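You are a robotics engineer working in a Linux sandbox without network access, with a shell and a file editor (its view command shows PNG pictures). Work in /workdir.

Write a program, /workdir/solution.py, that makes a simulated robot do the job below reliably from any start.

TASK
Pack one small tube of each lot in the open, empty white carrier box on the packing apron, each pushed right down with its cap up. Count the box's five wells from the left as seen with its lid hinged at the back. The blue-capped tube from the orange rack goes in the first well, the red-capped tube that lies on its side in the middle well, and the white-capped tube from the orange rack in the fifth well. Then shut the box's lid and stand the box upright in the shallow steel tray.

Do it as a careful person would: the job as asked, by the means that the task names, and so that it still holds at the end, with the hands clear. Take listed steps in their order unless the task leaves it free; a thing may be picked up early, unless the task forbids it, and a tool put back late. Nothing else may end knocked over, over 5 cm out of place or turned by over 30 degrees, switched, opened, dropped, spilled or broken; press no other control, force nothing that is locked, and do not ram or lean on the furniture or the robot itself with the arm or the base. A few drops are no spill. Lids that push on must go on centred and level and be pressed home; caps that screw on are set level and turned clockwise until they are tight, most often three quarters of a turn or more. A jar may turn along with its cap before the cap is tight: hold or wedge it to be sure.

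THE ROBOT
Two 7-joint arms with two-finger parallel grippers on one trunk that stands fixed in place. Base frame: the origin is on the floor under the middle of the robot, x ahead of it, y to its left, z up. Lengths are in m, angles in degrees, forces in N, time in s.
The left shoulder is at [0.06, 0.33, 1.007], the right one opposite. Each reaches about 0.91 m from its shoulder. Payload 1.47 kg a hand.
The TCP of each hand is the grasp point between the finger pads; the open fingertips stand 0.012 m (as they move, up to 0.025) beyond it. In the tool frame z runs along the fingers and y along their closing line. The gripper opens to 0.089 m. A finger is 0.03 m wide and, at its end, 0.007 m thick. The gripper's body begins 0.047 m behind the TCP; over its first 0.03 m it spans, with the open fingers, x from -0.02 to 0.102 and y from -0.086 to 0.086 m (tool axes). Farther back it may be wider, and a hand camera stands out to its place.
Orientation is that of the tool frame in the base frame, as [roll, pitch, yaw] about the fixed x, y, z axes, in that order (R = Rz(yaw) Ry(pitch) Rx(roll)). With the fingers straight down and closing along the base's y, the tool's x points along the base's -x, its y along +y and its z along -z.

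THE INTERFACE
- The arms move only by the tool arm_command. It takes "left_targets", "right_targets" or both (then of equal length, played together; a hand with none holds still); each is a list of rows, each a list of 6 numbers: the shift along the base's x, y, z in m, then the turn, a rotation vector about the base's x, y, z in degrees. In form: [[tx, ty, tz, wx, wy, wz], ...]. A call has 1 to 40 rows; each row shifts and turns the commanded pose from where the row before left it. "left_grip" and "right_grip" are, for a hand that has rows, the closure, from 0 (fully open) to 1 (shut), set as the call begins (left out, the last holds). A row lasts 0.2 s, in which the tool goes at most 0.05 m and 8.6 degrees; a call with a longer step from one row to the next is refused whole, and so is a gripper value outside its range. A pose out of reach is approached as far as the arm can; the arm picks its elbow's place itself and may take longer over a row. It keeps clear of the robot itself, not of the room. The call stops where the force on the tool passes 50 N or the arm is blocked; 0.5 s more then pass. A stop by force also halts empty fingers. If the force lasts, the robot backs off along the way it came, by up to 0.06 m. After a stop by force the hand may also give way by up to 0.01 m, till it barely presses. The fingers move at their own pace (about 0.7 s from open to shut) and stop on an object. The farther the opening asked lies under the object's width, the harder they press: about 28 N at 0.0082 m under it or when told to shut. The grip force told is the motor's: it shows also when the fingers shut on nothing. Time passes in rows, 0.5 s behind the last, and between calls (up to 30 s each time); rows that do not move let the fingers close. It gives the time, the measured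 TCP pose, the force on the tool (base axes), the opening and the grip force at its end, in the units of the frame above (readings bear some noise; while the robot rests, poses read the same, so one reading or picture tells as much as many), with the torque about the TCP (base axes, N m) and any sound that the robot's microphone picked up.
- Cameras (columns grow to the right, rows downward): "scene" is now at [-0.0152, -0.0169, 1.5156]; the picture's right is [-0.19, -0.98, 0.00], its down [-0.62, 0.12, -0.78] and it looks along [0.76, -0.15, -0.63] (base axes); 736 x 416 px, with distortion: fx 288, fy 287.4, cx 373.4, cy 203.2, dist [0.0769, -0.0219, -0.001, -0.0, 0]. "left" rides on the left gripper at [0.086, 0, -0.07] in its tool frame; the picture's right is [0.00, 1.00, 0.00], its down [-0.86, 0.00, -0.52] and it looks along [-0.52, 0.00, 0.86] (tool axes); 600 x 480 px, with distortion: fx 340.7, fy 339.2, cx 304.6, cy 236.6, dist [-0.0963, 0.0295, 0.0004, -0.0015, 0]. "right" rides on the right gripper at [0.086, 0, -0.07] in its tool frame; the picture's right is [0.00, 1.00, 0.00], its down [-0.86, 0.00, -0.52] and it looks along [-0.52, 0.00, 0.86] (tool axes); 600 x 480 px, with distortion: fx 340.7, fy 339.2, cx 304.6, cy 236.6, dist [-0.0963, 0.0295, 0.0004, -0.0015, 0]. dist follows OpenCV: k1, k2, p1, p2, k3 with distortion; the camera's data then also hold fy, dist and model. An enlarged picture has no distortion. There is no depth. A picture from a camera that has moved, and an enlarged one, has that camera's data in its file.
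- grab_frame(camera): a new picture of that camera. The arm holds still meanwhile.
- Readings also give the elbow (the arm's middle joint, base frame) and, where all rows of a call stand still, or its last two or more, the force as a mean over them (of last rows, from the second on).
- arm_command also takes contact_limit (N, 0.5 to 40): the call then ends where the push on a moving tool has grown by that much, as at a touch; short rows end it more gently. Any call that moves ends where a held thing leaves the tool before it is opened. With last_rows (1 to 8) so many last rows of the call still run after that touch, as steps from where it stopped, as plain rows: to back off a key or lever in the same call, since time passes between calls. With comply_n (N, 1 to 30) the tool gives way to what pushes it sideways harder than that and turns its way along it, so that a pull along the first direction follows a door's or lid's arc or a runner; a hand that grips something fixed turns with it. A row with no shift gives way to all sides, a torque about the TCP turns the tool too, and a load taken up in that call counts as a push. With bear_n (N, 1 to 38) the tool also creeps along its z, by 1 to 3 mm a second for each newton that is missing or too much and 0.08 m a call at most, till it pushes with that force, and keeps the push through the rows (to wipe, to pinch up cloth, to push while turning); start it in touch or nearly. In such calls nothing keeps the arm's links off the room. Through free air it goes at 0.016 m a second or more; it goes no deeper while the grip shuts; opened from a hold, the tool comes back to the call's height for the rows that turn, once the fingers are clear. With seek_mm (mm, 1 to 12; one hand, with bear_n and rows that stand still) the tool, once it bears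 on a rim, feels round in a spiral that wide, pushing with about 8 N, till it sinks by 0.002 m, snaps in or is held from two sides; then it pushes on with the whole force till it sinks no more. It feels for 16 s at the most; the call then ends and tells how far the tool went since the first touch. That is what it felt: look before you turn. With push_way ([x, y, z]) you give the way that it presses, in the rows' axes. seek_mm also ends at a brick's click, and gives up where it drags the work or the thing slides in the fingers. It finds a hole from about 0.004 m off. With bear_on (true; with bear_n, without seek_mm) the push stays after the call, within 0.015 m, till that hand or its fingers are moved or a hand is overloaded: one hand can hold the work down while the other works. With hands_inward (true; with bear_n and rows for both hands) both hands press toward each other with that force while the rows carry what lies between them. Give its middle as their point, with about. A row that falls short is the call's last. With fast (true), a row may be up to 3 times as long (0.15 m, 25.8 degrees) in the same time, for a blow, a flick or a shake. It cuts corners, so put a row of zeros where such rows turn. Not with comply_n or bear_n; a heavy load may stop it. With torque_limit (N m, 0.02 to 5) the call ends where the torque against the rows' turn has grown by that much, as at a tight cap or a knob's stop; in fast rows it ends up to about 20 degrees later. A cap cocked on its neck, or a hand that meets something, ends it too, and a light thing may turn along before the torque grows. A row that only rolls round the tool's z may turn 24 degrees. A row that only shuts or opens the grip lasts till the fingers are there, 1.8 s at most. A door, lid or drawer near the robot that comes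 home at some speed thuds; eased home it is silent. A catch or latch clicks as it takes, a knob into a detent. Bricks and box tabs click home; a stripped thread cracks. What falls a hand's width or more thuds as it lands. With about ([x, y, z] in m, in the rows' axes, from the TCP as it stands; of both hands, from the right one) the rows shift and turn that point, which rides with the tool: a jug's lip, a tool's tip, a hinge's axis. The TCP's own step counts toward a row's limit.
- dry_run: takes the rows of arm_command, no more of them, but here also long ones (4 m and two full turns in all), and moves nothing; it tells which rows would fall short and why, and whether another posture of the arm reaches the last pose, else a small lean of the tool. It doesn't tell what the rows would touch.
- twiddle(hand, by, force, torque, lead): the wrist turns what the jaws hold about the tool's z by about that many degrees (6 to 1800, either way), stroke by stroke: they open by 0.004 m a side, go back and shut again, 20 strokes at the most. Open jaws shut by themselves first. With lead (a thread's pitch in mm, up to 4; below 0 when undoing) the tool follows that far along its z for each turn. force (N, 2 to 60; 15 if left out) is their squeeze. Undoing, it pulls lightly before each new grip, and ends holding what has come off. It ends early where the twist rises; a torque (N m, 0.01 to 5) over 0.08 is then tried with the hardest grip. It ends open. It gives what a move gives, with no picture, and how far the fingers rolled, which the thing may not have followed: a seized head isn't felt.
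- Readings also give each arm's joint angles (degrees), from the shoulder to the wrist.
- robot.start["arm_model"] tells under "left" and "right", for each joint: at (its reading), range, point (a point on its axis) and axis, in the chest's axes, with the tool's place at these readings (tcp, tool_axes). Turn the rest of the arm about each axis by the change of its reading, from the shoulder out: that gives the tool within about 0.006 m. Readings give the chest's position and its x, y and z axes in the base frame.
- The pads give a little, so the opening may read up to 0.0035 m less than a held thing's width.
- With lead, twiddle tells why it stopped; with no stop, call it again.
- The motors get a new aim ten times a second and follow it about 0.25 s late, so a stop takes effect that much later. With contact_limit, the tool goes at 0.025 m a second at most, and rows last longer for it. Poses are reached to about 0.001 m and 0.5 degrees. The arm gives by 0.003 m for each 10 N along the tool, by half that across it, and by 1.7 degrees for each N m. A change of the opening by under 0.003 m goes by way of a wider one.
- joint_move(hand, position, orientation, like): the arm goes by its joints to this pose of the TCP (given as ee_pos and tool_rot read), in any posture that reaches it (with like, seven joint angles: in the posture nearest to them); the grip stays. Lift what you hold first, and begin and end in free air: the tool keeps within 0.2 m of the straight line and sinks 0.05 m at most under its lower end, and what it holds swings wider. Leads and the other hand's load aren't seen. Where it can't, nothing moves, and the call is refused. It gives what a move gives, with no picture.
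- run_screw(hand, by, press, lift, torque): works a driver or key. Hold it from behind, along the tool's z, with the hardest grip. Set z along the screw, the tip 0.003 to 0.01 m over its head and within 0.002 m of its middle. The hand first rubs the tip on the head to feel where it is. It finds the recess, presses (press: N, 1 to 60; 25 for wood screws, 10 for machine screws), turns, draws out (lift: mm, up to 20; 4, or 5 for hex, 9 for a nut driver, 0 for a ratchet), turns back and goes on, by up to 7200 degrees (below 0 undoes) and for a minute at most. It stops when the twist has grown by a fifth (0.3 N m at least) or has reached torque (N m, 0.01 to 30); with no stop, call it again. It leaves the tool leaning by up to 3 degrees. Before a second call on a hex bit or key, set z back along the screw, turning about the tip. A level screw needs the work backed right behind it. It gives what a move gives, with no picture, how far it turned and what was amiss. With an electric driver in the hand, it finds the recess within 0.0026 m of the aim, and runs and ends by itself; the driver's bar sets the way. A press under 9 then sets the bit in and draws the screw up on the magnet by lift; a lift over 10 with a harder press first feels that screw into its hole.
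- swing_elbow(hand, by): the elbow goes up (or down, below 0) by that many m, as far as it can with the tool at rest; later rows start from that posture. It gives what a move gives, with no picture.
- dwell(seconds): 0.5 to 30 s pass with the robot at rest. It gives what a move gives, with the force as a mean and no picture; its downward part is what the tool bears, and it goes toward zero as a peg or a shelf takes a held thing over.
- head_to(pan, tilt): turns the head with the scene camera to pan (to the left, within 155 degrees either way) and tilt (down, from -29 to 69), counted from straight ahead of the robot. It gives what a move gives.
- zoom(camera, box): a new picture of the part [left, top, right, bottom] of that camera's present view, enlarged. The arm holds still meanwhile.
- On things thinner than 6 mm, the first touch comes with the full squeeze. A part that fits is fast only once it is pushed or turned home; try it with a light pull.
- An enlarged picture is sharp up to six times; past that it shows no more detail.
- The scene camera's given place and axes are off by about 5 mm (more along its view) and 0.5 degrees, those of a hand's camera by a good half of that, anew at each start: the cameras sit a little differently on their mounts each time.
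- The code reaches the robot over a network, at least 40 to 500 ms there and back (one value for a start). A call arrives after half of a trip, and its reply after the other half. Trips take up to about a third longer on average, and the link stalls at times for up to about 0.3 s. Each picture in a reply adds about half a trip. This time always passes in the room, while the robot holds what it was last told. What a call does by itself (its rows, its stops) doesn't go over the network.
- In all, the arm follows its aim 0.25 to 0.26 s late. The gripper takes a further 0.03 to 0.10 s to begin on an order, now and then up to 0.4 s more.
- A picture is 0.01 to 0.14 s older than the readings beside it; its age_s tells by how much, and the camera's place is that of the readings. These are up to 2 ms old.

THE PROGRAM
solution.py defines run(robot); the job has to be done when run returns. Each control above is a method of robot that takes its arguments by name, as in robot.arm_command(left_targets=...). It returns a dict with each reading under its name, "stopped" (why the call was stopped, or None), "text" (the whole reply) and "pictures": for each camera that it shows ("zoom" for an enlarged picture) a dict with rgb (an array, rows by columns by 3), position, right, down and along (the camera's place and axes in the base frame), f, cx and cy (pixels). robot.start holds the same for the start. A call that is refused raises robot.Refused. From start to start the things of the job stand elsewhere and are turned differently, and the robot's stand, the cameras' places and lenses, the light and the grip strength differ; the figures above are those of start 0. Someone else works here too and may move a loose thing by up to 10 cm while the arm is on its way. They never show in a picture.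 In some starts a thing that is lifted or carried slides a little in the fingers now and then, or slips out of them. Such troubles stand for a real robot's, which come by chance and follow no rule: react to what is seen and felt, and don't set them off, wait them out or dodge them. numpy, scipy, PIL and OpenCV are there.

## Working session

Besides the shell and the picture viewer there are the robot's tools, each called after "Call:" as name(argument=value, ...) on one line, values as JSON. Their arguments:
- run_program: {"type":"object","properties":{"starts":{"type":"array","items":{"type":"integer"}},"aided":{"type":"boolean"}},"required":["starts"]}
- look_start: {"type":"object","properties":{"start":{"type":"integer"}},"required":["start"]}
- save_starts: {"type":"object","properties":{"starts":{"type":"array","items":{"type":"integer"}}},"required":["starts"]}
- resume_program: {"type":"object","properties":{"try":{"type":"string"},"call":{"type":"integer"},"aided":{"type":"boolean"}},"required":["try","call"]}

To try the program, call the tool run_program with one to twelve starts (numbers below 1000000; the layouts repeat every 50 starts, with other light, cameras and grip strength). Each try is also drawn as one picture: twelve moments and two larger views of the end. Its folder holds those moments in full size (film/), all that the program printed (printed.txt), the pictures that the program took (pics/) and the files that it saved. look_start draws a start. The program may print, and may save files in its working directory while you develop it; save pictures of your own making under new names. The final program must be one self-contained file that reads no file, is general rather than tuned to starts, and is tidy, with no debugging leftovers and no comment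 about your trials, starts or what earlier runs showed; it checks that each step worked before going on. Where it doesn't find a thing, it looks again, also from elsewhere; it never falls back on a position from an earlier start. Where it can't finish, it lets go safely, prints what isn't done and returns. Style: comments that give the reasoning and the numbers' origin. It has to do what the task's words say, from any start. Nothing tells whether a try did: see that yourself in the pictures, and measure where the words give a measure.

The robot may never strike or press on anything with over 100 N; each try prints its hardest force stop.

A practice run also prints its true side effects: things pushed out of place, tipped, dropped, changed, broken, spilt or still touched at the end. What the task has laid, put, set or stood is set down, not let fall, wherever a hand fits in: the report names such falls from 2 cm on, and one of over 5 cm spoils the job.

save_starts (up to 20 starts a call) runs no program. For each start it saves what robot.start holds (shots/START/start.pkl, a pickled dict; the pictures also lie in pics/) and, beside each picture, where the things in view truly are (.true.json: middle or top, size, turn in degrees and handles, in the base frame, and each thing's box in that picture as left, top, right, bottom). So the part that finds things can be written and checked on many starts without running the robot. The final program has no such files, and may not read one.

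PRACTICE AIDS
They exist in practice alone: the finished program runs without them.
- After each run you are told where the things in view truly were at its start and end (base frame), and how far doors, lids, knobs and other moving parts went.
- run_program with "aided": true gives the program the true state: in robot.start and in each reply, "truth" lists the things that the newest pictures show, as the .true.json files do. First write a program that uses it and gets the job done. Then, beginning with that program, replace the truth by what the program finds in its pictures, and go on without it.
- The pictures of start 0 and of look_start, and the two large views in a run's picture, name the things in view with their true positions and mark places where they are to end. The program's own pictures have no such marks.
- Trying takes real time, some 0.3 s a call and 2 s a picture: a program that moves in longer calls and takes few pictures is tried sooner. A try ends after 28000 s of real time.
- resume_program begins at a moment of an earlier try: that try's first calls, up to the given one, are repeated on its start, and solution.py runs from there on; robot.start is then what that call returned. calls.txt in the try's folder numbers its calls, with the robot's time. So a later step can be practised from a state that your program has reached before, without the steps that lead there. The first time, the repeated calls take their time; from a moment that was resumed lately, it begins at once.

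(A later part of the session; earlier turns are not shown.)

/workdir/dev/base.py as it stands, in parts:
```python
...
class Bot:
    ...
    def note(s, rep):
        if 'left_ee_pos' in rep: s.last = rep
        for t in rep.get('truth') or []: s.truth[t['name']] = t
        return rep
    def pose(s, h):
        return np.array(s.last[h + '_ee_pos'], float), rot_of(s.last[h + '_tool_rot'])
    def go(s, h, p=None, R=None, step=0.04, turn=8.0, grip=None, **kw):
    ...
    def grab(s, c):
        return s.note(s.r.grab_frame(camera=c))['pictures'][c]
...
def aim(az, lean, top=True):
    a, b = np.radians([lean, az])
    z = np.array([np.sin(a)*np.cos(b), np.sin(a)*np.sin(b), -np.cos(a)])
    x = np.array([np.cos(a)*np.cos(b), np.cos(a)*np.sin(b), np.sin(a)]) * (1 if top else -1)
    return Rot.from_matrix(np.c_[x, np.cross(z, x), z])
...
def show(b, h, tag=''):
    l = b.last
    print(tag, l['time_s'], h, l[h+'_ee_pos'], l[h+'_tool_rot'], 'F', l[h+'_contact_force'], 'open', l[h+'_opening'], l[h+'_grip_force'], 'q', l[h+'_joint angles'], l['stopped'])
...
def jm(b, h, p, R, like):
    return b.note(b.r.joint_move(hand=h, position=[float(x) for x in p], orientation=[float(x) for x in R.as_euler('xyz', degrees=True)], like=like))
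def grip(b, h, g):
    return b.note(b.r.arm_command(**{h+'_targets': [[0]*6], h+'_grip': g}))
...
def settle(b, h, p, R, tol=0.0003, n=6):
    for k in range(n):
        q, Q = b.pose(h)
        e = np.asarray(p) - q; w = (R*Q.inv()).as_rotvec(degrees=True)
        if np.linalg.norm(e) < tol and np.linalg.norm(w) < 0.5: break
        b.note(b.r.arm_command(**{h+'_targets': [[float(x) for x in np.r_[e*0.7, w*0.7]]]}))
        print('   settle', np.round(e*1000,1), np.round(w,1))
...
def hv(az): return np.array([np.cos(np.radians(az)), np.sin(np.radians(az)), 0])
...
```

Call:
resume_program(try="006_start15", call=44, aided=true)

```text
start 15: the program ran to its end; ended at 102 s after 41 calls; force stops 0; side effects: dial box4 tipped; picture: runs/007_start15/film.png
truly, at the start (base frame, m): small tube middle [0.757, -0.236, 0.846], turned -90.0 degrees; first well of the carrier box in dial pocket 4 top [0.633, 0.116, 0.822], turned -57.0 degrees; racked small tube middle [0.757, -0.158, 0.846], turned -90.0 degrees; last well of the carrier box in dial pocket 4 top [0.665, 0.066, 0.822], turned -57.0 degrees; red-capped old-lot tube middle [0.653, -0.047, 0.826], turned 0.0 degrees; middle well of the carrier box in dial pocket 4 top [0.649, 0.091, 0.822], turned -57.0 degrees; box lid middle [0.663, 0.1, 0.883], turned to 120.0 degrees (shut 0.0, open 115.0); carrier box middle [0.649, 0.091, 0.845], turned -57.0 degrees; steel tray middle [0.522, -0.303, 0.828], turned 102.0 degrees
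truly, at the end (base frame, m): small tube middle [0.611, 0.106, 0.83], turned -58.0 degrees; first well of the carrier box in dial pocket 4 top [0.592, 0.092, 0.831], turned -58.0 degrees; last well of the carrier box in dial pocket 4 top [0.624, 0.041, 0.831], turned -58.0 degrees; red-capped old-lot tube middle [0.653, -0.047, 0.826], turned 0.0 degrees; middle well of the carrier box in dial pocket 4 top [0.608, 0.067, 0.831], turned -58.0 degrees; box lid middle [0.661, 0.1, 0.822], turned to 89.7 degrees (shut 0.0, open 115.0); carrier box middle [0.628, 0.079, 0.832], turned -58.0 degrees; steel tray middle [0.522, -0.303, 0.828], turned 102.0 degrees; tube rack middle [0.77, -0.21, 0.831], turned -90.0 degrees; top drawer middle [0.592, 0.09, 0.655], slid to 0.0 (shut 0.0, open 0.34); check button middle [0.795, 0.349, 0.895], slid to -0.0 (shut 0.0, open 0.004); hex key middle [0.95, 0.11, 0.822], turned -100.0 degrees; box lid middle [0.963, -0.05, 0.871], turned to -0.0 degrees (shut 0.0, open 115.0); carrier box middle [0.965, -0.05, 0.845], turned -95.0 degrees; index button middle [0.795, 0.413, 0.895], slid to -0.0 (shut 0.0, open 0.004); marker pen middle [0.965, -0.215, 0.829], turned -84.0 degrees
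truly, parts that move: box lid turns from 0 (shut) to 115 (open) degrees: 120 at the start, 120 to 120.1 on the way, 120.1 at the end; check button slides from 0 (shut) to 4 (open) mm: -0 at the start, -0 to -0 on the way, -0 at the end; emergency stop button slides from 0 (shut) to 7 (open) mm: 0 at the start, 0 to 0 on the way, 0 at the end; box lid turns from 0 (shut) to 115 (open) degrees: 120 at the start, 120 to 120 on the way, 120 at the end; top drawer slides from 0 (shut) to 340 (open) mm: 0 at the start, 0 to 0 on the way, 0 at the end; box lid turns from 0 (shut) to 115 (open) degrees: -0 at the start, -0 to -0 on the way, -0 at the end; check scale tare button slides from 0 (shut) to 2 (open) mm: -0 at the start, -0 to -0 on the way, -0 at the end; printer lid turns from 0 (shut) to 105 (open) degrees: -0 at the start, -0 to -0 on the way, -0 at the end

4 [142.7, ([0.635, 0.083, 0.845], -58.0, 0)]
[0.8, 0.2, -0.1]
5 [144.2, ([0.635, 0.083, 0.845], -58.0, 0)]
[-0.5, -0.4, 0.5]
6 [150.0, ([0.631, 0.08, 0.845], -58.0, 0)]
[0.5, -0.3, 0.2]
7 [150.0, ([0.628, 0.079, 0.845], -58.0, 0)]
[0.5, -0.1, -0.5]
8 [150.0, ([0.625, 0.077, 0.845], -58.0, 0)]
[-0.6, -0.2, -0.3]
9 [150.0, ([0.623, 0.075, 0.845], -58.0, 0)]
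[0.2, -0.3, -0.3]
10 [150.0, ([0.621, 0.074, 0.845], -58.0, 0)]
[0.2, -0.9, 0.3]
11 [150.0, ([0.618, 0.072, 0.845], -58.0, 0)]
[0.0, -0.5, 0.2]
 91.1 left [0.647, 0.0897, 0.9058] [179.6, 0.1, -57.5] F [0.6, 0.0, 1.0] open 0.0 22.3 q [169.1, -47.2, -127.8, 75.2, -36.6, 75.1, -16.2] None

left joints allow a turn about the tool's z of: [170.0, -190.0]
chest position: [-0.0002, 0.0001, 1.0069]
chest axes: [[1.0, 0.0, 0.0], [0.0, 1.0, 0.0], [0.0, 0.0, 1.0]]
head pan, tilt: [-21.3, 39.9]
0 [150.0, ([0.616, 0.07, 0.846], -58.0, 2)]
 92.9 left [0.6474, 0.0898, 0.9054] [179.7, 0.1, -57.5] F [0.2, 0.8, 4.7] open 0.0 22.2 q [169.0, -47.3, -127.8, 75.2, -36.6, 75.0, -16.2] None
oints allow a turn about the tool's z of: [170.0, -190.0]
chest position: [-0.0003, 0.0001, 1.0069]
chest axes: [[1.0, 0.0, 0.0001], [0.0, 1.0, 0.0], [-0.0001, 0.0, 1.0]]
head pan, tilt: [-21.3, 39.9]
1 [150.0, ([0.616, 0.07, 0.846], -58.0, 3)]
 94.8 left [0.6484, 0.0907, 0.9042] [179.8, -0.1, -57.4] F [2.3, 0.1, 7.3] open 0.0 21.8 q [168.7, -47.3, -127.7, 75.4, -36.8, 74.6, -16.2] None
oints allow a turn about the tool's z of: [170.0, -190.0]
chest position: [-0.0003, 0.0001, 1.0069]
chest axes: [[1.0, 0.0, 0.0001], [0.0, 1.0, 0.0], [-0.0001, 0.0, 1.0]]
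head pan, tilt: [-21.3, 39.9]
2 [150.0, ([0.616, 0.07, 0.846], -58.0, 5)]
 96.7 left [0.6471, 0.0904, 0.8961] [179.6, 0.2, -57.5] F [-0.6, -0.3, -0.1] open 0.0 22.0 q [168.7, -47.7, -127.9, 76.1, -37.1, 74.0, -16.0] None

left joints allow a turn about the tool's z of: [170.0, -190.0]
chest position: [-0.0002, 0.0001, 1.0069]
chest axes: [[1.0, 0.0, 0.0], [0.0, 1.0, 0.0], [0.0, 0.0, 1.0]]
head pan, tilt: [-21.3, 39.9]
3 [89.7, ([0.628, 0.079, 0.832], -58.0, 89)]
 98.5 left [0.6472, 0.0902, 0.893] [179.6, 0.2, -57.5] F [0.3, -0.4, 0.7] open 0.0 22.1 q [168.7, -48.0, -128.0, 76.3, -37.3, 73.7, -15.9] None

left joints allow a turn about the tool's z of: [170.0, -190.0]
chest position: [-0.0002, 0.0001, 1.0069]
chest axes: [[1.0, 0.0, 0.0], [0.0, 1.0, 0.0], [0.0, 0.0, 1.0]]
head pan, tilt: [-21.3, 39.9]
4 [89.7, ([0.628, 0.079, 0.832], -58.0, 89)]
end [89.7, ([0.628, 0.079, 0.832], -58.0, 89)]
```

```bash
cd /workdir; head -14 runs/007_start15/printed.txt | cut -c1-200; python3 - <<'E'
import cv2,glob,numpy as np
fs=[f for f in sorted(glob.glob('runs/007_start15/pics/*right.png')) if '000_' not in f][-18:]
ims=[cv2.resize(cv2.imread(f)[130:330,200:420],None,fx=1.4,fy=1.4) for f in fs]
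cv2.imwrite('/tmp/m.png',np.vstack([np.hstack(ims[i:i+6]) for i in (0,6,12)]))
E
```

```text
 61.4 right [0.6517, -0.0114, 0.9379] [179.9, -70.2, 92.9] F [-0.2, 0.4, -0.4] open 0.0193 0.1 q [-37.2, 71.7, 75.1, 92.4, 5.1, 40.7, -90.0] None
 67.8 left [0.6785, 0.11, 0.9077] [179.6, 0.2, -57.0] F [0.6, -0.4, -0.1] open 0.0 22.2 q [171.8, -51.1, -130.7, 65.7, -36.8, 78.6, -20.4] None
0 [120.7, ([0.649, 0.09, 0.845], -57.0, 0)]
[1.0, -0.1, 0.4]
1 [125.1, ([0.646, 0.088, 0.845], -57.0, 0)]
[0.1, -0.6, 0.5]
2 [126.9, ([0.644, 0.087, 0.845], -58.0, 0)]
[0.0, -0.2, 0.2]
3 [135.6, ([0.639, 0.085, 0.845], -58.0, 0)]
[-1.0, 0.3, 0.5]
4 [142.7, ([0.635, 0.083, 0.845], -58.0, 0)]
[0.8, 0.2, -0.1]
5 [144.2, ([0.635, 0.083, 0.845], -58.0, 0)]
[-0.5, -0.4, 0.5]
```

View /tmp/m.png

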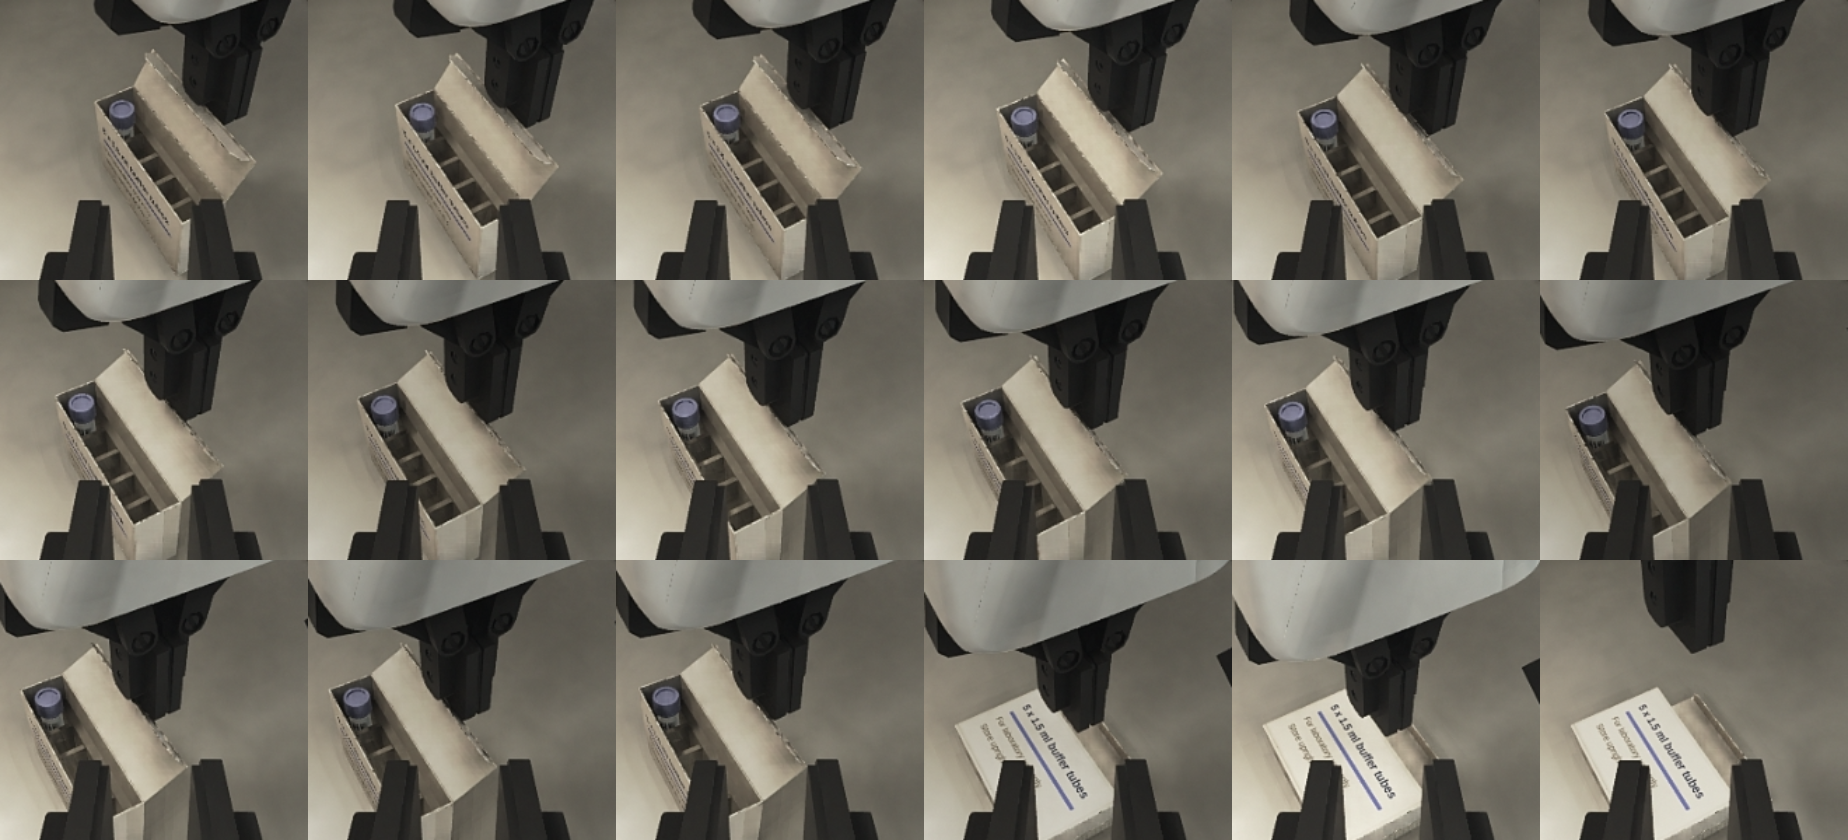

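```bash
cd /workdir; cat >> dev/base.py <<'E'
def st(b,tag):
    o=[]
    for t in b.last.get('truth') or []:
        if t['name']=='carrier box' and t['centre'][0]<0.85: o.append((t['centre'],t['yaw'],t['tilt']))
        if t['name']=='box lid' and t['centre'][0]<0.85: o.append(t['now'])
        if t['name']=='small tube': o.append(('tube',t['centre'],t['tilt']))
    print(tag,o)
def row(b,h,d,n=1,**kw):
    return b.note(b.r.arm_command(**{h+'_targets':[[float(x)/n for x in d]+[0,0,0]]*n},**kw))
E
cat > dev/ex6.py <<'E'
def run(robot):
    b = Bot(robot); T = b.truth
    box = np.array([0.649,0.091,0.82]); yaw=-57; back=hv(yaw+90); u=hv(yaw)
    p,_=b.pose('right'); b.go('right',p+[-0.05,-0.1,0.05])
    R=aim(yaw,55); far=R.apply([0.015,0,0.024])
    P=box-u*0.020+Z*0.030-far
    b.go('left',P-u*0.04+Z*0.02,R,grip=0.5); b.go('left',P,R,step=0.01); grip(b,'left',1.0); show(b,'left'); b.grab('left'); st(b,'held')
    Rr=aim(yaw+180,25); low=Rr.apply([-0.012,0,0.022])-Z*0.003
    def at(v,h): return box+u*0.010+back*v+Z*h-low
    b.go('right',at(0.04,0.12),Rr,grip=1.0); show(b,'right')
    b.go('right',at(0.04,0.058),Rr,step=0.01); show(b,'right'); b.grab('left'); b.grab('scene')
    for v in (0.030,0.024,0.018,0.012,0.024):
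        rep=b.go('right',at(v,0.058),Rr,step=0.002,contact_limit=4); b.grab('left'); st(b,v); print(rep['right_contact_force'],rep['right_ee_pos'])
    for v,h in ((0.006,0.058),(0.0,0.058),(-0.003,0.058),(-0.003,0.055),(-0.003,0.053),(-0.003,0.051),(-0.003,0.050),(-0.003,0.08)):
        rep=b.go('right',at(v,h),Rr,step=0.002,contact_limit=4); b.grab('left'); st(b,(v,h)); print(rep['right_contact_force'],rep['right_ee_pos'],[l for l in rep['text'].split('\n') if 'sound' in l or 'hear' in l or 'click' in l])
    b.note(robot.dwell(seconds=10)); b.grab('left'); st(b,'end')
E
cat dev/base.py dev/ex6.py > solution.py
```

```text
(no output)
```

Call:
resume_program(try="006_start15", call=44, aided=true)

```text
start 15: the program ran to its end; ended at 120 s after 37 calls; force stops 0; side effects: dial box4 is still touched; picture: runs/008_start15/film.png
truly, at the start (base frame, m): small tube middle [0.757, -0.236, 0.846], turned -90.0 degrees; first well of the carrier box in dial pocket 4 top [0.633, 0.116, 0.822], turned -57.0 degrees; racked small tube middle [0.757, -0.158, 0.846], turned -90.0 degrees; last well of the carrier box in dial pocket 4 top [0.665, 0.066, 0.822], turned -57.0 degrees; red-capped old-lot tube middle [0.653, -0.047, 0.826], turned 0.0 degrees; middle well of the carrier box in dial pocket 4 top [0.649, 0.091, 0.822], turned -57.0 degrees; box lid middle [0.663, 0.1, 0.883], turned to 120.0 degrees (shut 0.0, open 115.0); carrier box middle [0.649, 0.091, 0.845], turned -57.0 degrees; steel tray middle [0.522, -0.303, 0.828], turned 102.0 degrees
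truly, at the end (base frame, m): small tube middle [0.632, 0.114, 0.846], turned -72.0 degrees; first well of the carrier box in dial pocket 4 top [0.633, 0.114, 0.822], turned -57.0 degrees; racked small tube middle [0.757, -0.158, 0.846], turned -90.0 degrees; last well of the carrier box in dial pocket 4 top [0.666, 0.064, 0.822], turned -57.0 degrees; red-capped old-lot tube middle [0.653, -0.047, 0.826], turned 0.0 degrees; middle well of the carrier box in dial pocket 4 top [0.649, 0.089, 0.822], turned -57.0 degrees; box lid middle [0.663, 0.099, 0.883], turned to 120.6 degrees (shut 0.0, open 115.0); carrier box middle [0.649, 0.089, 0.846], turned -57.0 degrees; top drawer middle [0.592, 0.09, 0.655], slid to 0.0 (shut 0.0, open 0.34); check button middle [0.795, 0.349, 0.895], slid to -0.0 (shut 0.0, open 0.004); tube rack middle [0.6, 0.35, 0.625], turned -90.0 degrees; tube rack middle [0.77, -0.21, 0.831], turned -90.0 degrees; index button middle [0.795, 0.413, 0.895], slid to -0.0 (shut 0.0, open 0.004); carrier box middle [0.965, -0.05, 0.845], turned -95.0 degrees; lower drawer middle [0.591, 0.09, 0.5], slid to 0.0 (shut 0.0, open 0.34); feeder switch middle [0.886, 0.413, 0.901], turned to 0.0 degrees (shut 0.0, open 90.0)
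truly, parts that move: box lid turns from 0 (shut) to 115 (open) degrees: 120 at the start, 120 to 120.6 on the way, 120.6 at the end; check button slides from 0 (shut) to 4 (open) mm: -0 at the start, -0 to -0 on the way, -0 at the end; top drawer slides from 0 (shut) to 340 (open) mm: 0 at the start, 0 to 0 on the way, 0 at the end; index button slides from 0 (shut) to 4 (open) mm: -0 at the start, -0 to -0 on the way, -0 at the end; reset button slides from 0 (shut) to 4 (open) mm: -0 at the start, -0 to -0 on the way, -0 at the end; feeder switch turns from 0 (shut) to 90 (open) degrees: 0 at the start, 0 to 0 on the way, 0 at the end; box lid turns from 0 (shut) to 115 (open) degrees: 120.1 at the start, 120.1 to 120.1 on the way, 120.1 at the end; lower drawer slides from 0 (shut) to 340 (open) mm: 0 at the start, 0 to 0 on the way, 0 at the end
 0.1311, 0.8492] [-179.9, -54.7, -56.9] F [0.0, -0.7, 0.9] open 0.0203 28.1 q [130.2, -51.9, -108.0, 125.5, 48.2, -4.1, -109.8] None
held [('tube', [0.632, 0.115, 0.846], 0), 120.1, ([0.649, 0.09, 0.846], -56.0, 0)]
 68.2 right [0.6619, 0.0843, 0.9754] [179.2, -26.0, 104.9] F [-1.2, 0.6, -0.1] open 0.0 20.2 q [17.5, 66.2, 44.9, 24.3, -16.3, 86.1, -69.9] None
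 70.0 right [0.6614, 0.0851, 0.9728] [179.2, -26.0, 105.4] F [0.3, 0.3, -0.1] open 0.0 20.3 q [17.9, 66.3, 43.2, 24.0, -14.7, 86.1, -70.7] None
0.03 [('tube', [0.632, 0.114, 0.846], 0), 120.2, ([0.649, 0.089, 0.846], -56.0, 0)]
[-0.4, -0.6, 0.4] [0.6569, 0.0846, 0.9224]
0.024 [('tube', [0.632, 0.114, 0.846], 0), 120.2, ([0.649, 0.089, 0.846], -56.0, 0)]
[0.2, -0.2, 1.0] [0.6568, 0.0847, 0.9224]
0.018 [('tube', [0.632, 0.114, 0.846], 0), 120.3, ([0.649, 0.089, 0.846], -56.0, 0)]
[0.7, 0.3, -0.1] [0.6534, 0.085, 0.9121]
0.012 [('tube', [0.632, 0.115, 0.846], 0), 120.3, ([0.649, 0.089, 0.846], -56.0, 0)]
[0.2, 0.1, 0.2] [0.6506, 0.0828, 0.907]
0.024 [('tube', [0.632, 0.114, 0.846], 0), 120.3, ([0.649, 0.089, 0.846], -56.0, 0)]
[0.3, -0.3, 0.0] [0.6507, 0.0829, 0.9063]
(0.006, 0.058) [('tube', [0.632, 0.115, 0.846], 0), 120.3, ([0.649, 0.089, 0.846], -56.0, 0)]
[0.4, -0.4, 0.6] [0.649, 0.0813, 0.9044] []
(0.0, 0.058) [('tube', [0.632, 0.115, 0.846], 0), 120.3, ([0.649, 0.089, 0.846], -56.0, 0)]
[-0.5, 0.1, 0.4] [0.6473, 0.0805, 0.9044] []
(-0.003, 0.058) [('tube', [0.632, 0.115, 0.846], 0), 120.4, ([0.649, 0.089, 0.846], -56.0, 0)]
[0.3, 0.7, 0.4] [0.6448, 0.0796, 0.9031] []
(-0.003, 0.055) [('tube', [0.632, 0.114, 0.846], 0), 120.4, ([0.649, 0.089, 0.846], -56.0, 0)]
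[-0.5, 0.4, 0.0] [0.6455, 0.0789, 0.9031] []
(-0.003, 0.053) [('tube', [0.632, 0.115, 0.846], 0), 120.4, ([0.649, 0.089, 0.846], -56.0, 0)]
[-0.6, -0.7, 0.8] [0.644, 0.078, 0.9006] []
(-0.003, 0.051) [('tube', [0.632, 0.115, 0.846], 0), 120.4, ([0.649, 0.089, 0.846], -56.0, 0)]
[-0.1, 0.0, 0.7] [0.6437, 0.0778, 0.8994] []
STOP stopped in row 3 (right hand): the force on the tool changed by as much as was asked; the commanded pose now lies on the row's line, as far along as the tool got
(-0.003, 0.05) [('tube', [0.632, 0.114, 0.846], 0), 120.4, ([0.649, 0.089, 0.846], -56.0, 0)]
[0.1, -0.1, -0.2] [0.6437, 0.0778, 0.8993] []
(-0.003, 0.08) [('tube', [0.632, 0.114, 0.846], 0), 120.5, ([0.649, 0.089, 0.846], -56.0, 0)]
[0.7, -0.3, -0.5] [0.6429, 0.0777, 0.9098] []
end [('tube', [0.632, 0.114, 0.846], 0), 120.6, ([0.649, 0.089, 0.846], -57.0, 0)]
```

```bash
cd /workdir; cat > dev/ex7.py <<'E'
def run(robot):
    b = Bot(robot); T = b.truth
    yaw=-57; back=hv(yaw+90); u=hv(yaw)
    R=aim(yaw+90,30)
    def get():
        b.grab('left'); T={t['name']:t for t in b.last['truth'] if 'centre' not in t or t['centre'][0]<0.85}
        ws=[np.array(T[k]['top']) for k in T if 'well' in k]
        return np.mean(ws+[np.array(T['carrier box']['centre'])],0)[:2], np.array(T['small tube']['centre']), T['carrier box']['tilt'], T['small tube']['tilt'], T['carrier box']['yaw']
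    for du,dv in [(0,0),(1,0),(2,0),(3,0),(-2,0),(0,1),(0,2),(0,3),(0,-1),(0,-2),(0,-3),(2,2)]:
        c,t,_,_,_=get(); p,_=b.pose('right')
        P=np.r_[c,0.882]+u*du/1000+back*dv/1000+(p-t)
        b.go('right',P+[0,0,max(0,p[2]-P[2])],R,step=0.01); b.go('right',P,R,step=0.01); settle(b,'right',P,R,n=3)
        c0,t0,_,_,y0=get()
        rep=row(b,'right',[0,0,-0.018],9,contact_limit=3)
        c1,t1,a1,a2,y1=get()
        e=np.r_[t0[:2]-c0,0]; m=np.r_[c1-c0,0]
        print('RES',(du,dv),'true off %.1f %.1f'%(1000*e@u,1000*e@back),'box moved %.1f %.1f'%(1000*m@u,1000*m@back),'tube z',t1[2],'tilts',a1,a2,'yaw',y0,y1,'F',rep['right_contact_force'],bool(rep['stopped']))
        p,_=b.pose('right'); b.go('right',[p[0],p[1],P[2]+0.002],step=0.005)
E
cat dev/base.py dev/ex7.py > solution.py
```

```text
(no output)
```

Call:
resume_program(try="006_start15", call=24, aided=true)

```text
start 15: the program ran to its end; ended at 167 s after 117 calls; force stops 0; side effects: track1 tube is still touched; picture: runs/009_start15/film.png
truly, at the start (base frame, m): small tube middle [0.757, -0.236, 0.846], turned -90.0 degrees; first well of the carrier box in dial pocket 4 top [0.633, 0.116, 0.822], turned -57.0 degrees; racked small tube middle [0.757, -0.158, 0.846], turned -90.0 degrees; last well of the carrier box in dial pocket 4 top [0.665, 0.066, 0.822], turned -57.0 degrees; red-capped old-lot tube middle [0.653, -0.047, 0.826], turned 0.0 degrees; middle well of the carrier box in dial pocket 4 top [0.649, 0.091, 0.822], turned -57.0 degrees; box lid middle [0.663, 0.1, 0.883], turned to 120.0 degrees (shut 0.0, open 115.0); carrier box middle [0.649, 0.091, 0.845], turned -57.0 degrees; steel tray middle [0.522, -0.303, 0.828], turned 102.0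 degrees
truly, at the end (base frame, m): small tube middle [0.654, 0.091, 0.884], turned -72.0 degrees; first well of the carrier box in dial pocket 4 top [0.634, 0.117, 0.822], turned -57.0 degrees; racked small tube middle [0.757, -0.158, 0.846], turned -90.0 degrees; last well of the carrier box in dial pocket 4 top [0.667, 0.067, 0.822], turned -57.0 degrees; red-capped old-lot tube middle [0.653, -0.047, 0.826], turned 0.0 degrees; middle well of the carrier box in dial pocket 4 top [0.65, 0.092, 0.822], turned -57.0 degrees; box lid middle [0.665, 0.101, 0.883], turned to 120.2 degrees (shut 0.0, open 115.0); carrier box middle [0.65, 0.092, 0.845], turned -57.0 degrees; steel tray middle [0.522, -0.303, 0.828], turned 102.0 degrees; check button middle [0.795, 0.349, 0.895], slid to -0.0 (shut 0.0, open 0.004); top drawer middle [0.592, 0.09, 0.655], slid to 0.0 (shut 0.0, open 0.34); index button middle [0.795, 0.413, 0.895], slid to -0.0 (shut 0.0, open 0.004); hex key middle [0.95, 0.11, 0.822], turned -100.0 degrees; tube rack middle [0.77, -0.21, 0.831], turned -90.0 degrees; tube rack middle [0.6, 0.35, 0.625], turned -90.0 degrees; box lid middle [0.963, -0.05, 0.871], turned to -0.0 degrees (shut 0.0, open 115.0)
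truly, parts that move: box lid turns from 0 (shut) to 115 (open) degrees: 120 at the start, 120 to 120 on the way, 120 at the end; check button slides from 0 (shut) to 4 (open) mm: -0 at the start, -0 to -0 on the way, -0 at the end; emergency stop button slides from 0 (shut) to 7 (open) mm: 0 at the start, 0 to 0 on the way, 0 at the end; box lid turns from 0 (shut) to 115 (open) degrees: 120 at the start, 120 to 120 on the way, 120 at the end; top drawer slides from 0 (shut) to 340 (open) mm: 0 at the start, 0 to 0 on the way, 0 at the end; box lid turns from 0 (shut) to 115 (open) degrees: -0 at the start, -0 to -0 on the way, -0 at the end; check scale tare button slides from 0 (shut) to 2 (open) mm: -0 at the start, -0 to -0 on the way, -0 at the end; printer lid turns from 0 (shut) to 105 (open) degrees: -0 at the start, -0 to -0 on the way, -0 at the end
2] [-0.1 -0.4  0.3]
   settle [1.2 0.5 0.4] [ 0.  -0.3  0.2]
   settle [ 0.1  1.  -0.6] [ 0.2  0.1 -0.3]
RES (1, 0) true off 1.4 0.3 box moved -0.1 0.3 tube z 0.877 tilts 0 0 yaw -57.0 -57.0 F [0.4, -0.3, 0.5] True
   settle [ 0.5 -0.3  0.4] [ 0.  -0.2  0.3]
   settle [ 0.2 -0.2 -1.2] [ 0.3  0.4 -0.2]
   settle [-0.3 -0.2  0.5] [-0.3  0.   0.2]
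RES (2, 0) true off 1.6 0.2 box moved 1.0 0.6 tube z 0.864 tilts 0 0 yaw -57.0 -57.0 F [-0.2, 0.6, -0.2] False
   settle [ 0.2  0.  -0.4] [0.4 0.2 0.1]
   settle [ 0.2  0.1 -0.3] [-0.1  0.4  0.2]
   settle [ 0.2  0.1 -0.2] [-0.3 -0.1  0.1]
RES (3, 0) true off 2.6 0.7 box moved 0.5 0.8 tube z 0.877 tilts 0 0 yaw -57.0 -57.0 F [0.2, -1.2, 1.8] True
   settle [ 0.1 -0.9  1.3] [-0.1  0.3  0.4]
   settle [-0.1 -0.7 -0.1] [-0.2  0.3  0.3]
   settle [ 0.7  0.  -0.1] [ 0.  -0.3 -0.2]
RES (-2, 0) true off -0.5 0.6 box moved -0.4 0.3 tube z 0.863 tilts 0 0 yaw -57.0 -57.0 F [-0.2, 0.5, -0.1] False
   settle [0.2 0.8 0.2] [-0.2  0.3 -0.2]
   settle [-0.1 -1.   0.5] [ 0.2  0.1 -0.2]
   settle [0.1 0.6 0.7] [ 0.  -0.3  0.3]
RES (0, 1) true off 0.5 1.2 box moved -0.1 0.3 tube z 0.861 tilts 0 0 yaw -57.0 -57.0 F [-0.3, -0.2, 0.8] False
   settle [-0.7 -1.   0. ] [-0.1  0.1 -0.1]
   settle [-0.4  0.2  0.2] [-0.1  0.  -0.1]
   settle [-0.1 -0.1 -1. ] [ 0.4 -0.1  0.4]
RES (0, 2) true off -0.3 1.4 box moved -0.1 -0.2 tube z 0.877 tilts 0 0 yaw -57.0 -57.0 F [-0.7, 0.2, 0.4] True
   settle [ 0.9 -0.2  0.2] [-0.  -0.3 -0.1]
   settle [-0.6  0.5 -0.7] [ 0.2  0.2 -0. ]
   settle [-0.1 -0.8  0.7] [ 0.2  0.2 -0.1]
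RES (0, 3) true off 0.6 2.3 box moved -0.6 0.4 tube z 0.877 tilts 1 0 yaw -57.0 -57.0 F [-0.3, 0.2, 0.8] True
RES (0, -1) true off 0.4 -1.2 box moved -0.2 -0.8 tube z 0.863 tilts 0 0 yaw -57.0 -57.0 F [-0.2, -1.3, -0.3] False
   settle [ 0.9  0.  -0.4] [ 0.1  0.  -0.2]
   settle [-0.1 -0.4  0.3] [0.1 0.  0.2]
   settle [0.1 0.5 0.3] [0.1 0.  0.2]
RES (0, -2) true off -0.3 -2.2 box moved -0.2 0.1 tube z 0.877 tilts 0 0 yaw -57.0 -57.0 F [0.3, -0.5, 1.0] True
   settle [-0.3  0.1 -0.9] [-0.3 -0.1  0.2]
   settle [-0.6  0.1 -0.5] [ 0.2  0.  -0.3]
   settle [ 0.2 -0.5  0. ] [0.3 0.2 0.1]
RES (0, -3) true off -0.3 -2.2 box moved -0.7 0.8 tube z 0.877 tilts 1 0 yaw -57.0 -57.0 F [1.4, 0.4, 1.0] True
   settle [-0.2  0.1 -0.2] [-0.1  0.2  0.2]
   settle [ 0.3  1.2 -0.3] [-0.1  0.2  0.2]
   settle [-1.1 -0.2  0.6] [ 0.1 -0.2 -0.3]
RES (2, 2) true off 3.1 1.6 box moved 0.1 0.6 tube z 0.877 tilts 0 0 yaw -57.0 -57.0 F [-0.4, 0.0, 0.7] True
```

```bash
cd /workdir; grep RES runs/009*/printed.txt
```

```text
RES (0, 0) true off 0.0 0.0 box moved 0.0 0.0 tube z 0.863 tilts 0 0 yaw -57.0 -57.0 F [-0.4, 0.3, 0.0] False
RES (1, 0) true off 1.4 0.3 box moved -0.1 0.3 tube z 0.877 tilts 0 0 yaw -57.0 -57.0 F [0.4, -0.3, 0.5] True
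RES (2, 0) true off 1.6 0.2 box moved 1.0 0.6 tube z 0.864 tilts 0 0 yaw -57.0 -57.0 F [-0.2, 0.6, -0.2] False
RES (3, 0) true off 2.6 0.7 box moved 0.5 0.8 tube z 0.877 tilts 0 0 yaw -57.0 -57.0 F [0.2, -1.2, 1.8] True
RES (-2, 0) true off -0.5 0.6 box moved -0.4 0.3 tube z 0.863 tilts 0 0 yaw -57.0 -57.0 F [-0.2, 0.5, -0.1] False
RES (0, 1) true off 0.5 1.2 box moved -0.1 0.3 tube z 0.861 tilts 0 0 yaw -57.0 -57.0 F [-0.3, -0.2, 0.8] False
RES (0, 2) true off -0.3 1.4 box moved -0.1 -0.2 tube z 0.877 tilts 0 0 yaw -57.0 -57.0 F [-0.7, 0.2, 0.4] True
RES (0, 3) true off 0.6 2.3 box moved -0.6 0.4 tube z 0.877 tilts 1 0 yaw -57.0 -57.0 F [-0.3, 0.2, 0.8] True
RES (0, -1) true off 0.4 -1.2 box moved -0.2 -0.8 tube z 0.863 tilts 0 0 yaw -57.0 -57.0 F [-0.2, -1.3, -0.3] False
RES (0, -2) true off -0.3 -2.2 box moved -0.2 0.1 tube z 0.877 tilts 0 0 yaw -57.0 -57.0 F [0.3, -0.5, 1.0] True
RES (0, -3) true off -0.3 -2.2 box moved -0.7 0.8 tube z 0.877 tilts 1 0 yaw -57.0 -57.0 F [1.4, 0.4, 1.0] True
RES (2, 2) true off 3.1 1.6 box moved 0.1 0.6 tube z 0.877 tilts 0 0 yaw -57.0 -57.0 F [-0.4, 0.0, 0.7] True
```

```bash
cd /workdir; cat > dev/ex8.py <<'E'
def snd(rep): return [l for l in rep['text'].split('\n') if not any(k in l for k in ('left','right','chest','head','time'))]
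def run(robot):
    b = Bot(robot); T = b.truth
    box = np.array([0.606,0.136,0.82]); yaw=-99; back=hv(yaw+90); u=hv(yaw)
    R=aim(yaw,55); far=R.apply([0.015,0,0.024])
    P=box-u*0.020+Z*0.030-far
    jm(b,'left',P-u*0.06+Z*0.15,R,[-30,40,60,110,40,30,-110]); show(b,'left')
    b.go('left',P-u*0.04+Z*0.02,R,grip=0.5); b.go('left',P,R,step=0.01); settle(b,'left',P,R,n=2); grip(b,'left',0.83); show(b,'left'); b.grab('left'); st(b,'held')
    Rr=aim(yaw+180,45); low=Rr.apply([-0.012,0,0.021])-Z*0.003
    def at(v,h): return box+u*0.008+back*(v-0.025)+Z*h-low     # v: inner face of the rear finger
    jm(b,'right',at(0.03,0.20)+u*0.05,Rr,[-40,45,70,110,0,40,-70]); show(b,'right')
    b.go('right',at(0.032,0.10),Rr,grip=1-0.05/0.089); show(b,'right')
    b.go('right',at(0.032,0.057),Rr,step=0.01); settle(b,'right',at(0.032,0.057),Rr,n=2); show(b,'right'); b.grab('left'); b.grab('right')
    for v,h in ((0.022,0.057),(0.016,0.058),(0.010,0.059),(0.02,0.059),(0.005,0.059),(0.0,0.059),(0.012,0.059),(-0.003,0.058),(-0.005,0.056),(-0.007,0.054),(-0.008,0.052),(-0.008,0.050),(-0.008,0.08)):
        rep=b.go('right',at(v,h),Rr,step=0.002,contact_limit=4); b.grab('left'); st(b,(v,h)); print(rep['right_contact_force'],np.round(1000*(rep['right_ee_pos']-at(v,h)),1),snd(rep))
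    b.note(robot.dwell(seconds=10)); b.grab('left'); st(b,'end')
E
cat dev/base.py dev/ex8.py > solution.py
```

```text
(no output)
```

Call:
run_program(starts=[16], aided=true)

```text
start 16: the program ran to its end; ended at 57 s after 41 calls; force stops 0; side effects: dial box4 is still touched; picture: runs/010_start16/film.png
truly, at the start (base frame, m): small tube middle [0.707, -0.186, 0.846], turned -90.0 degrees; first well of the carrier box in dial pocket 4 top [0.611, 0.166, 0.822], turned -99.0 degrees; racked small tube middle [0.707, -0.108, 0.846], turned -90.0 degrees; last well of the carrier box in dial pocket 4 top [0.601, 0.106, 0.822], turned -99.0 degrees; red-capped old-lot tube middle [0.603, 0.003, 0.826], turned 0.0 degrees; middle well of the carrier box in dial pocket 4 top [0.606, 0.136, 0.822], turned -99.0 degrees; box lid middle [0.623, 0.133, 0.883], turned to 120.0 degrees (shut 0.0, open 115.0); carrier box middle [0.606, 0.136, 0.845], turned -99.0 degrees; steel tray middle [0.545, -0.398, 0.828], turned 125.0 degrees; print button middle [0.713, -0.565, 0.9], slid to -0.0 (shut 0.0, open 0.004); top drawer middle [0.542, 0.14, 0.655], slid to 0.0 (shut 0.0, open 0.34)
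truly, at the end (base frame, m): first well of the carrier box in dial pocket 4 top [0.61, 0.166, 0.822], turned -99.0 degrees; last well of the carrier box in dial pocket 4 top [0.601, 0.106, 0.822], turned -99.0 degrees; red-capped old-lot tube middle [0.603, 0.003, 0.826], turned 0.0 degrees; middle well of the carrier box in dial pocket 4 top [0.606, 0.136, 0.822], turned -99.0 degrees; box lid middle [0.604, 0.136, 0.871], turned to -0.0 degrees (shut 0.0, open 115.0); carrier box middle [0.606, 0.136, 0.846], turned -99.0 degrees; steel tray middle [0.545, -0.398, 0.828], turned 125.0 degrees; top drawer middle [0.542, 0.14, 0.655], slid to 0.0 (shut 0.0, open 0.34); hex key middle [0.9, 0.16, 0.822], turned -100.0 degrees; tube rack middle [0.72, -0.16, 0.831], turned -90.0 degrees; box lid middle [0.913, 0.0, 0.871], turned to -0.0 degrees (shut 0.0, open 115.0); carrier box middle [0.915, 0.0, 0.845], turned -95.0 degrees; feeder switch middle [0.836, 0.463, 0.901], turned to 0.0 degrees (shut 0.0, open 90.0); lower drawer middle [0.541, 0.14, 0.5], slid to 0.0 (shut 0.0, open 0.34); hood light switch middle [0.836, 0.527, 0.901], turned to 90.0 degrees (shut 0.0, open 90.0); air valve middle [0.935, 0.45, 0.97], turned to 0.0 degrees (shut 0.0, open 90.0)
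truly, parts that move: box lid turns from 0 (shut) to 115 (open) degrees: 120 at the start, 120 to 120 on the way, 120 at the end; print button slides from 0 (shut) to 4 (open) mm: -0 at the start, -0 to -0 on the way, -0 at the end; top drawer slides from 0 (shut) to 340 (open) mm: 0 at the start, 0 to 0 on the way, 0 at the end; box lid turns from 0 (shut) to 115 (open) degrees: 120 at the start, -0 to 120 on the way, -0 at the end; index button slides from 0 (shut) to 4 (open) mm: -0 at the start, -0 to -0 on the way, -0 at the end; reset button slides from 0 (shut) to 4 (open) mm: -0 at the start, -0 to -0 on the way, -0 at the end; hood light switch turns from 0 (shut) to 90 (open) degrees: 90 at the start, 90 to 90 on the way, 90 at the end; emergency stop button slides from 0 (shut) to 7 (open) mm: 0 at the start, 0 to 0 on the way, 0 at the end
6] [179.9, -54.7, -99.0] F [-0.6, 0.5, -0.8] open 0.0208 25.1 q [-41.2, 49.1, 49.0, 97.9, 22.2, 58.5, -113.5] None
held [('tube', [0.707, -0.186, 0.846], 0), 119.9, ([0.606, 0.136, 0.846], -99.0, 0)]
 14.0 right [0.6011, 0.0719, 1.0466] [-179.7, -44.9, 81.0] F [0.1, 0.5, 0.8] open 0.0888 0.1 q [-23.3, 36.8, 66.9, 94.3, 0.9, 38.1, -52.6] None
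 15.3 right [0.6103, 0.1216, 0.9462] [179.5, -45.1, 81.3] F [0.0, -0.2, 1.0] open 0.0499 0.0 q [-10.3, 46.7, 56.7, 93.5, -4.4, 26.1, -52.2] None
   settle [0.8 1.3 0.1] [-0.2 -0.1 -0. ]
   settle [-0.2  0.9 -0.3] [ 0.3 -0.1  0. ]
 18.9 right [0.6111, 0.1204, 0.9026] [-179.9, -45.2, 80.9] F [0.7, 0.8, 0.1] open 0.0499 0.2 q [-9.4, 50.7, 54.9, 94.8, -5.3, 22.1, -54.1] None
(0.022, 0.057) [('tube', [0.707, -0.186, 0.846], 0), 115.9, ([0.606, 0.136, 0.846], -99.0, 0)]
[0.7, 0.1, 0.2] [-0.3  0.6  0.7] []
(0.016, 0.058) [('tube', [0.707, -0.186, 0.846], 0), 100.6, ([0.606, 0.136, 0.846], -99.0, 0)]
[-0.7, 0.1, -0.2] [ 0.3 -0.1 -0.7] []
(0.01, 0.059) [('tube', [0.707, -0.186, 0.846], 0), 76.1, ([0.606, 0.136, 0.846], -99.0, 0)]
[-0.1, 0.1, 0.4] [ 0.1 -0.3 -0.5] []
(0.02, 0.059) [('tube', [0.707, -0.186, 0.846], 0), 76.1, ([0.606, 0.136, 0.846], -99.0, 0)]
[-0.7, 0.4, -0.5] [ 0.2 -0.3  0.3] []
(0.005, 0.059) [('tube', [0.707, -0.186, 0.846], 0), 48.8, ([0.606, 0.136, 0.846], -99.0, 0)]
[0.0, 0.2, -0.1] [-0.3  0.4  0.9] []
(0.0, 0.059) [('tube', [0.707, -0.186, 0.846], 0), 26.2, ([0.606, 0.136, 0.846], -99.0, 0)]
[-0.1, -0.5, -0.3] [ 0.5  0.2 -0.5] []
(0.012, 0.059) [('tube', [0.707, -0.186, 0.846], 0), 26.1, ([0.606, 0.136, 0.846], -99.0, 0)]
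[0.5, -0.6, 0.2] [-0.   0.6  0.2] []
(-0.003, 0.058) [('tube', [0.707, -0.186, 0.846], 0), 22.2, ([0.606, 0.136, 0.846], -99.0, 0)]
[0.2, 0.2, 0.7] [ 0.1 -1.1  0.4] []
(-0.005, 0.056) [('tube', [0.707, -0.186, 0.846], 0), 16.0, ([0.606, 0.136, 0.845], -99.0, 0)]
[1.0, -0.5, 1.7] [-0.2 -0.1  0.9] []
(-0.007, 0.054) [('tube', [0.707, -0.186, 0.846], 0), 0.6, ([0.606, 0.136, 0.846], -99.0, 0)]
[-0.3, 0.4, 0.7] [-1.5 -0.  -0.7] []
(-0.008, 0.052) [('tube', [0.707, -0.186, 0.846], 0), -0.0, ([0.606, 0.136, 0.845], -99.0, 0)]
[1.3, 0.3, 2.5] [0.3 0.5 0.9] []
(-0.008, 0.05) [('tube', [0.707, -0.186, 0.846], 0), -0.0, ([0.606, 0.136, 0.845], -99.0, 0)]
[-1.4, 1.1, 3.8] [0.7 0.2 2.4] []
(-0.008, 0.08) [('tube', [0.707, -0.186, 0.846], 0), -0.0, ([0.606, 0.136, 0.846], -99.0, 0)]
[0.7, -0.4, 0.4] [-0.5 -0.3 -2. ] []
end [('tube', [0.707, -0.186, 0.846], 0), -0.0, ([0.606, 0.136, 0.846], -99.0, 0)]
```

```bash
cd /workdir; cut -c1-230 runs/010*/printed.txt;  python3 - <<'E'
import cv2,glob,numpy as np
fs=[f for f in sorted(glob.glob('runs/010*/pics/*left.png')) if '000_' not in f][-15:]
ims=[cv2.resize(cv2.imread(f)[80:380,180:430],None,fx=1.4,fy=1.4) for f in fs]
cv2.imwrite('/tmp/m.png',np.vstack([np.hstack(ims[i:i+5]) for i in (0,5,10)]))
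E
```

```text
 3.0 left [0.6232, 0.2426, 1.0022] [-179.8, -54.9, -99.0] F [0.6, -1.0, 0.9] open 0.0888 0.1 q [-48.0, 39.8, 53.2, 86.1, 23.8, 78.2, -105.5] None
   settle [-1.2 -0.6  0.8] [ 0.1 -0.1  0.1]
 9.0 left [0.6132, 0.1834, 0.8516] [179.9, -54.7, -99.0] F [-0.6, 0.5, -0.8] open 0.0208 25.1 q [-41.2, 49.1, 49.0, 97.9, 22.2, 58.5, -113.5] None
held [('tube', [0.707, -0.186, 0.846], 0), 119.9, ([0.606, 0.136, 0.846], -99.0, 0)]
 14.0 right [0.6011, 0.0719, 1.0466] [-179.7, -44.9, 81.0] F [0.1, 0.5, 0.8] open 0.0888 0.1 q [-23.3, 36.8, 66.9, 94.3, 0.9, 38.1, -52.6] None
 15.3 right [0.6103, 0.1216, 0.9462] [179.5, -45.1, 81.3] F [0.0, -0.2, 1.0] open 0.0499 0.0 q [-10.3, 46.7, 56.7, 93.5, -4.4, 26.1, -52.2] None
   settle [0.8 1.3 0.1] [-0.2 -0.1 -0. ]
   settle [-0.2  0.9 -0.3] [ 0.3 -0.1  0. ]
 18.9 right [0.6111, 0.1204, 0.9026] [-179.9, -45.2, 80.9] F [0.7, 0.8, 0.1] open 0.0499 0.2 q [-9.4, 50.7, 54.9, 94.8, -5.3, 22.1, -54.1] None
(0.022, 0.057) [('tube', [0.707, -0.186, 0.846], 0), 115.9, ([0.606, 0.136, 0.846], -99.0, 0)]
[0.7, 0.1, 0.2] [-0.3  0.6  0.7] []
(0.016, 0.058) [('tube', [0.707, -0.186, 0.846], 0), 100.6, ([0.606, 0.136, 0.846], -99.0, 0)]
[-0.7, 0.1, -0.2] [ 0.3 -0.1 -0.7] []
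(0.01, 0.059) [('tube', [0.707, -0.186, 0.846], 0), 76.1, ([0.606, 0.136, 0.846], -99.0, 0)]
[-0.1, 0.1, 0.4] [ 0.1 -0.3 -0.5] []
(0.02, 0.059) [('tube', [0.707, -0.186, 0.846], 0), 76.1, ([0.606, 0.136, 0.846], -99.0, 0)]
[-0.7, 0.4, -0.5] [ 0.2 -0.3  0.3] []
(0.005, 0.059) [('tube', [0.707, -0.186, 0.846], 0), 48.8, ([0.606, 0.136, 0.846], -99.0, 0)]
[0.0, 0.2, -0.1] [-0.3  0.4  0.9] []
(0.0, 0.059) [('tube', [0.707, -0.186, 0.846], 0), 26.2, ([0.606, 0.136, 0.846], -99.0, 0)]
[-0.1, -0.5, -0.3] [ 0.5  0.2 -0.5] []
(0.012, 0.059) [('tube', [0.707, -0.186, 0.846], 0), 26.1, ([0.606, 0.136, 0.846], -99.0, 0)]
[0.5, -0.6, 0.2] [-0.   0.6  0.2] []
(-0.003, 0.058) [('tube', [0.707, -0.186, 0.846], 0), 22.2, ([0.606, 0.136, 0.846], -99.0, 0)]
[0.2, 0.2, 0.7] [ 0.1 -1.1  0.4] []
(-0.005, 0.056) [('tube', [0.707, -0.186, 0.846], 0), 16.0, ([0.606, 0.136, 0.845], -99.0, 0)]
[1.0, -0.5, 1.7] [-0.2 -0.1  0.9] []
(-0.007, 0.054) [('tube', [0.707, -0.186, 0.846], 0), 0.6, ([0.606, 0.136, 0.846], -99.0, 0)]
[-0.3, 0.4, 0.7] [-1.5 -0.  -0.7] []
(-0.008, 0.052) [('tube', [0.707, -0.186, 0.846], 0), -0.0, ([0.606, 0.136, 0.845], -99.0, 0)]
[1.3, 0.3, 2.5] [0.3 0.5 0.9] []
(-0.008, 0.05) [('tube', [0.707, -0.186, 0.846], 0), -0.0, ([0.606, 0.136, 0.845], -99.0, 0)]
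[-1.4, 1.1, 3.8] [0.7 0.2 2.4] []
(-0.008, 0.08) [('tube', [0.707, -0.186, 0.846], 0), -0.0, ([0.606, 0.136, 0.846], -99.0, 0)]
[0.7, -0.4, 0.4] [-0.5 -0.3 -2. ] []
end [('tube', [0.707, -0.186, 0.846], 0), -0.0, ([0.606, 0.136, 0.846], -99.0, 0)]
```

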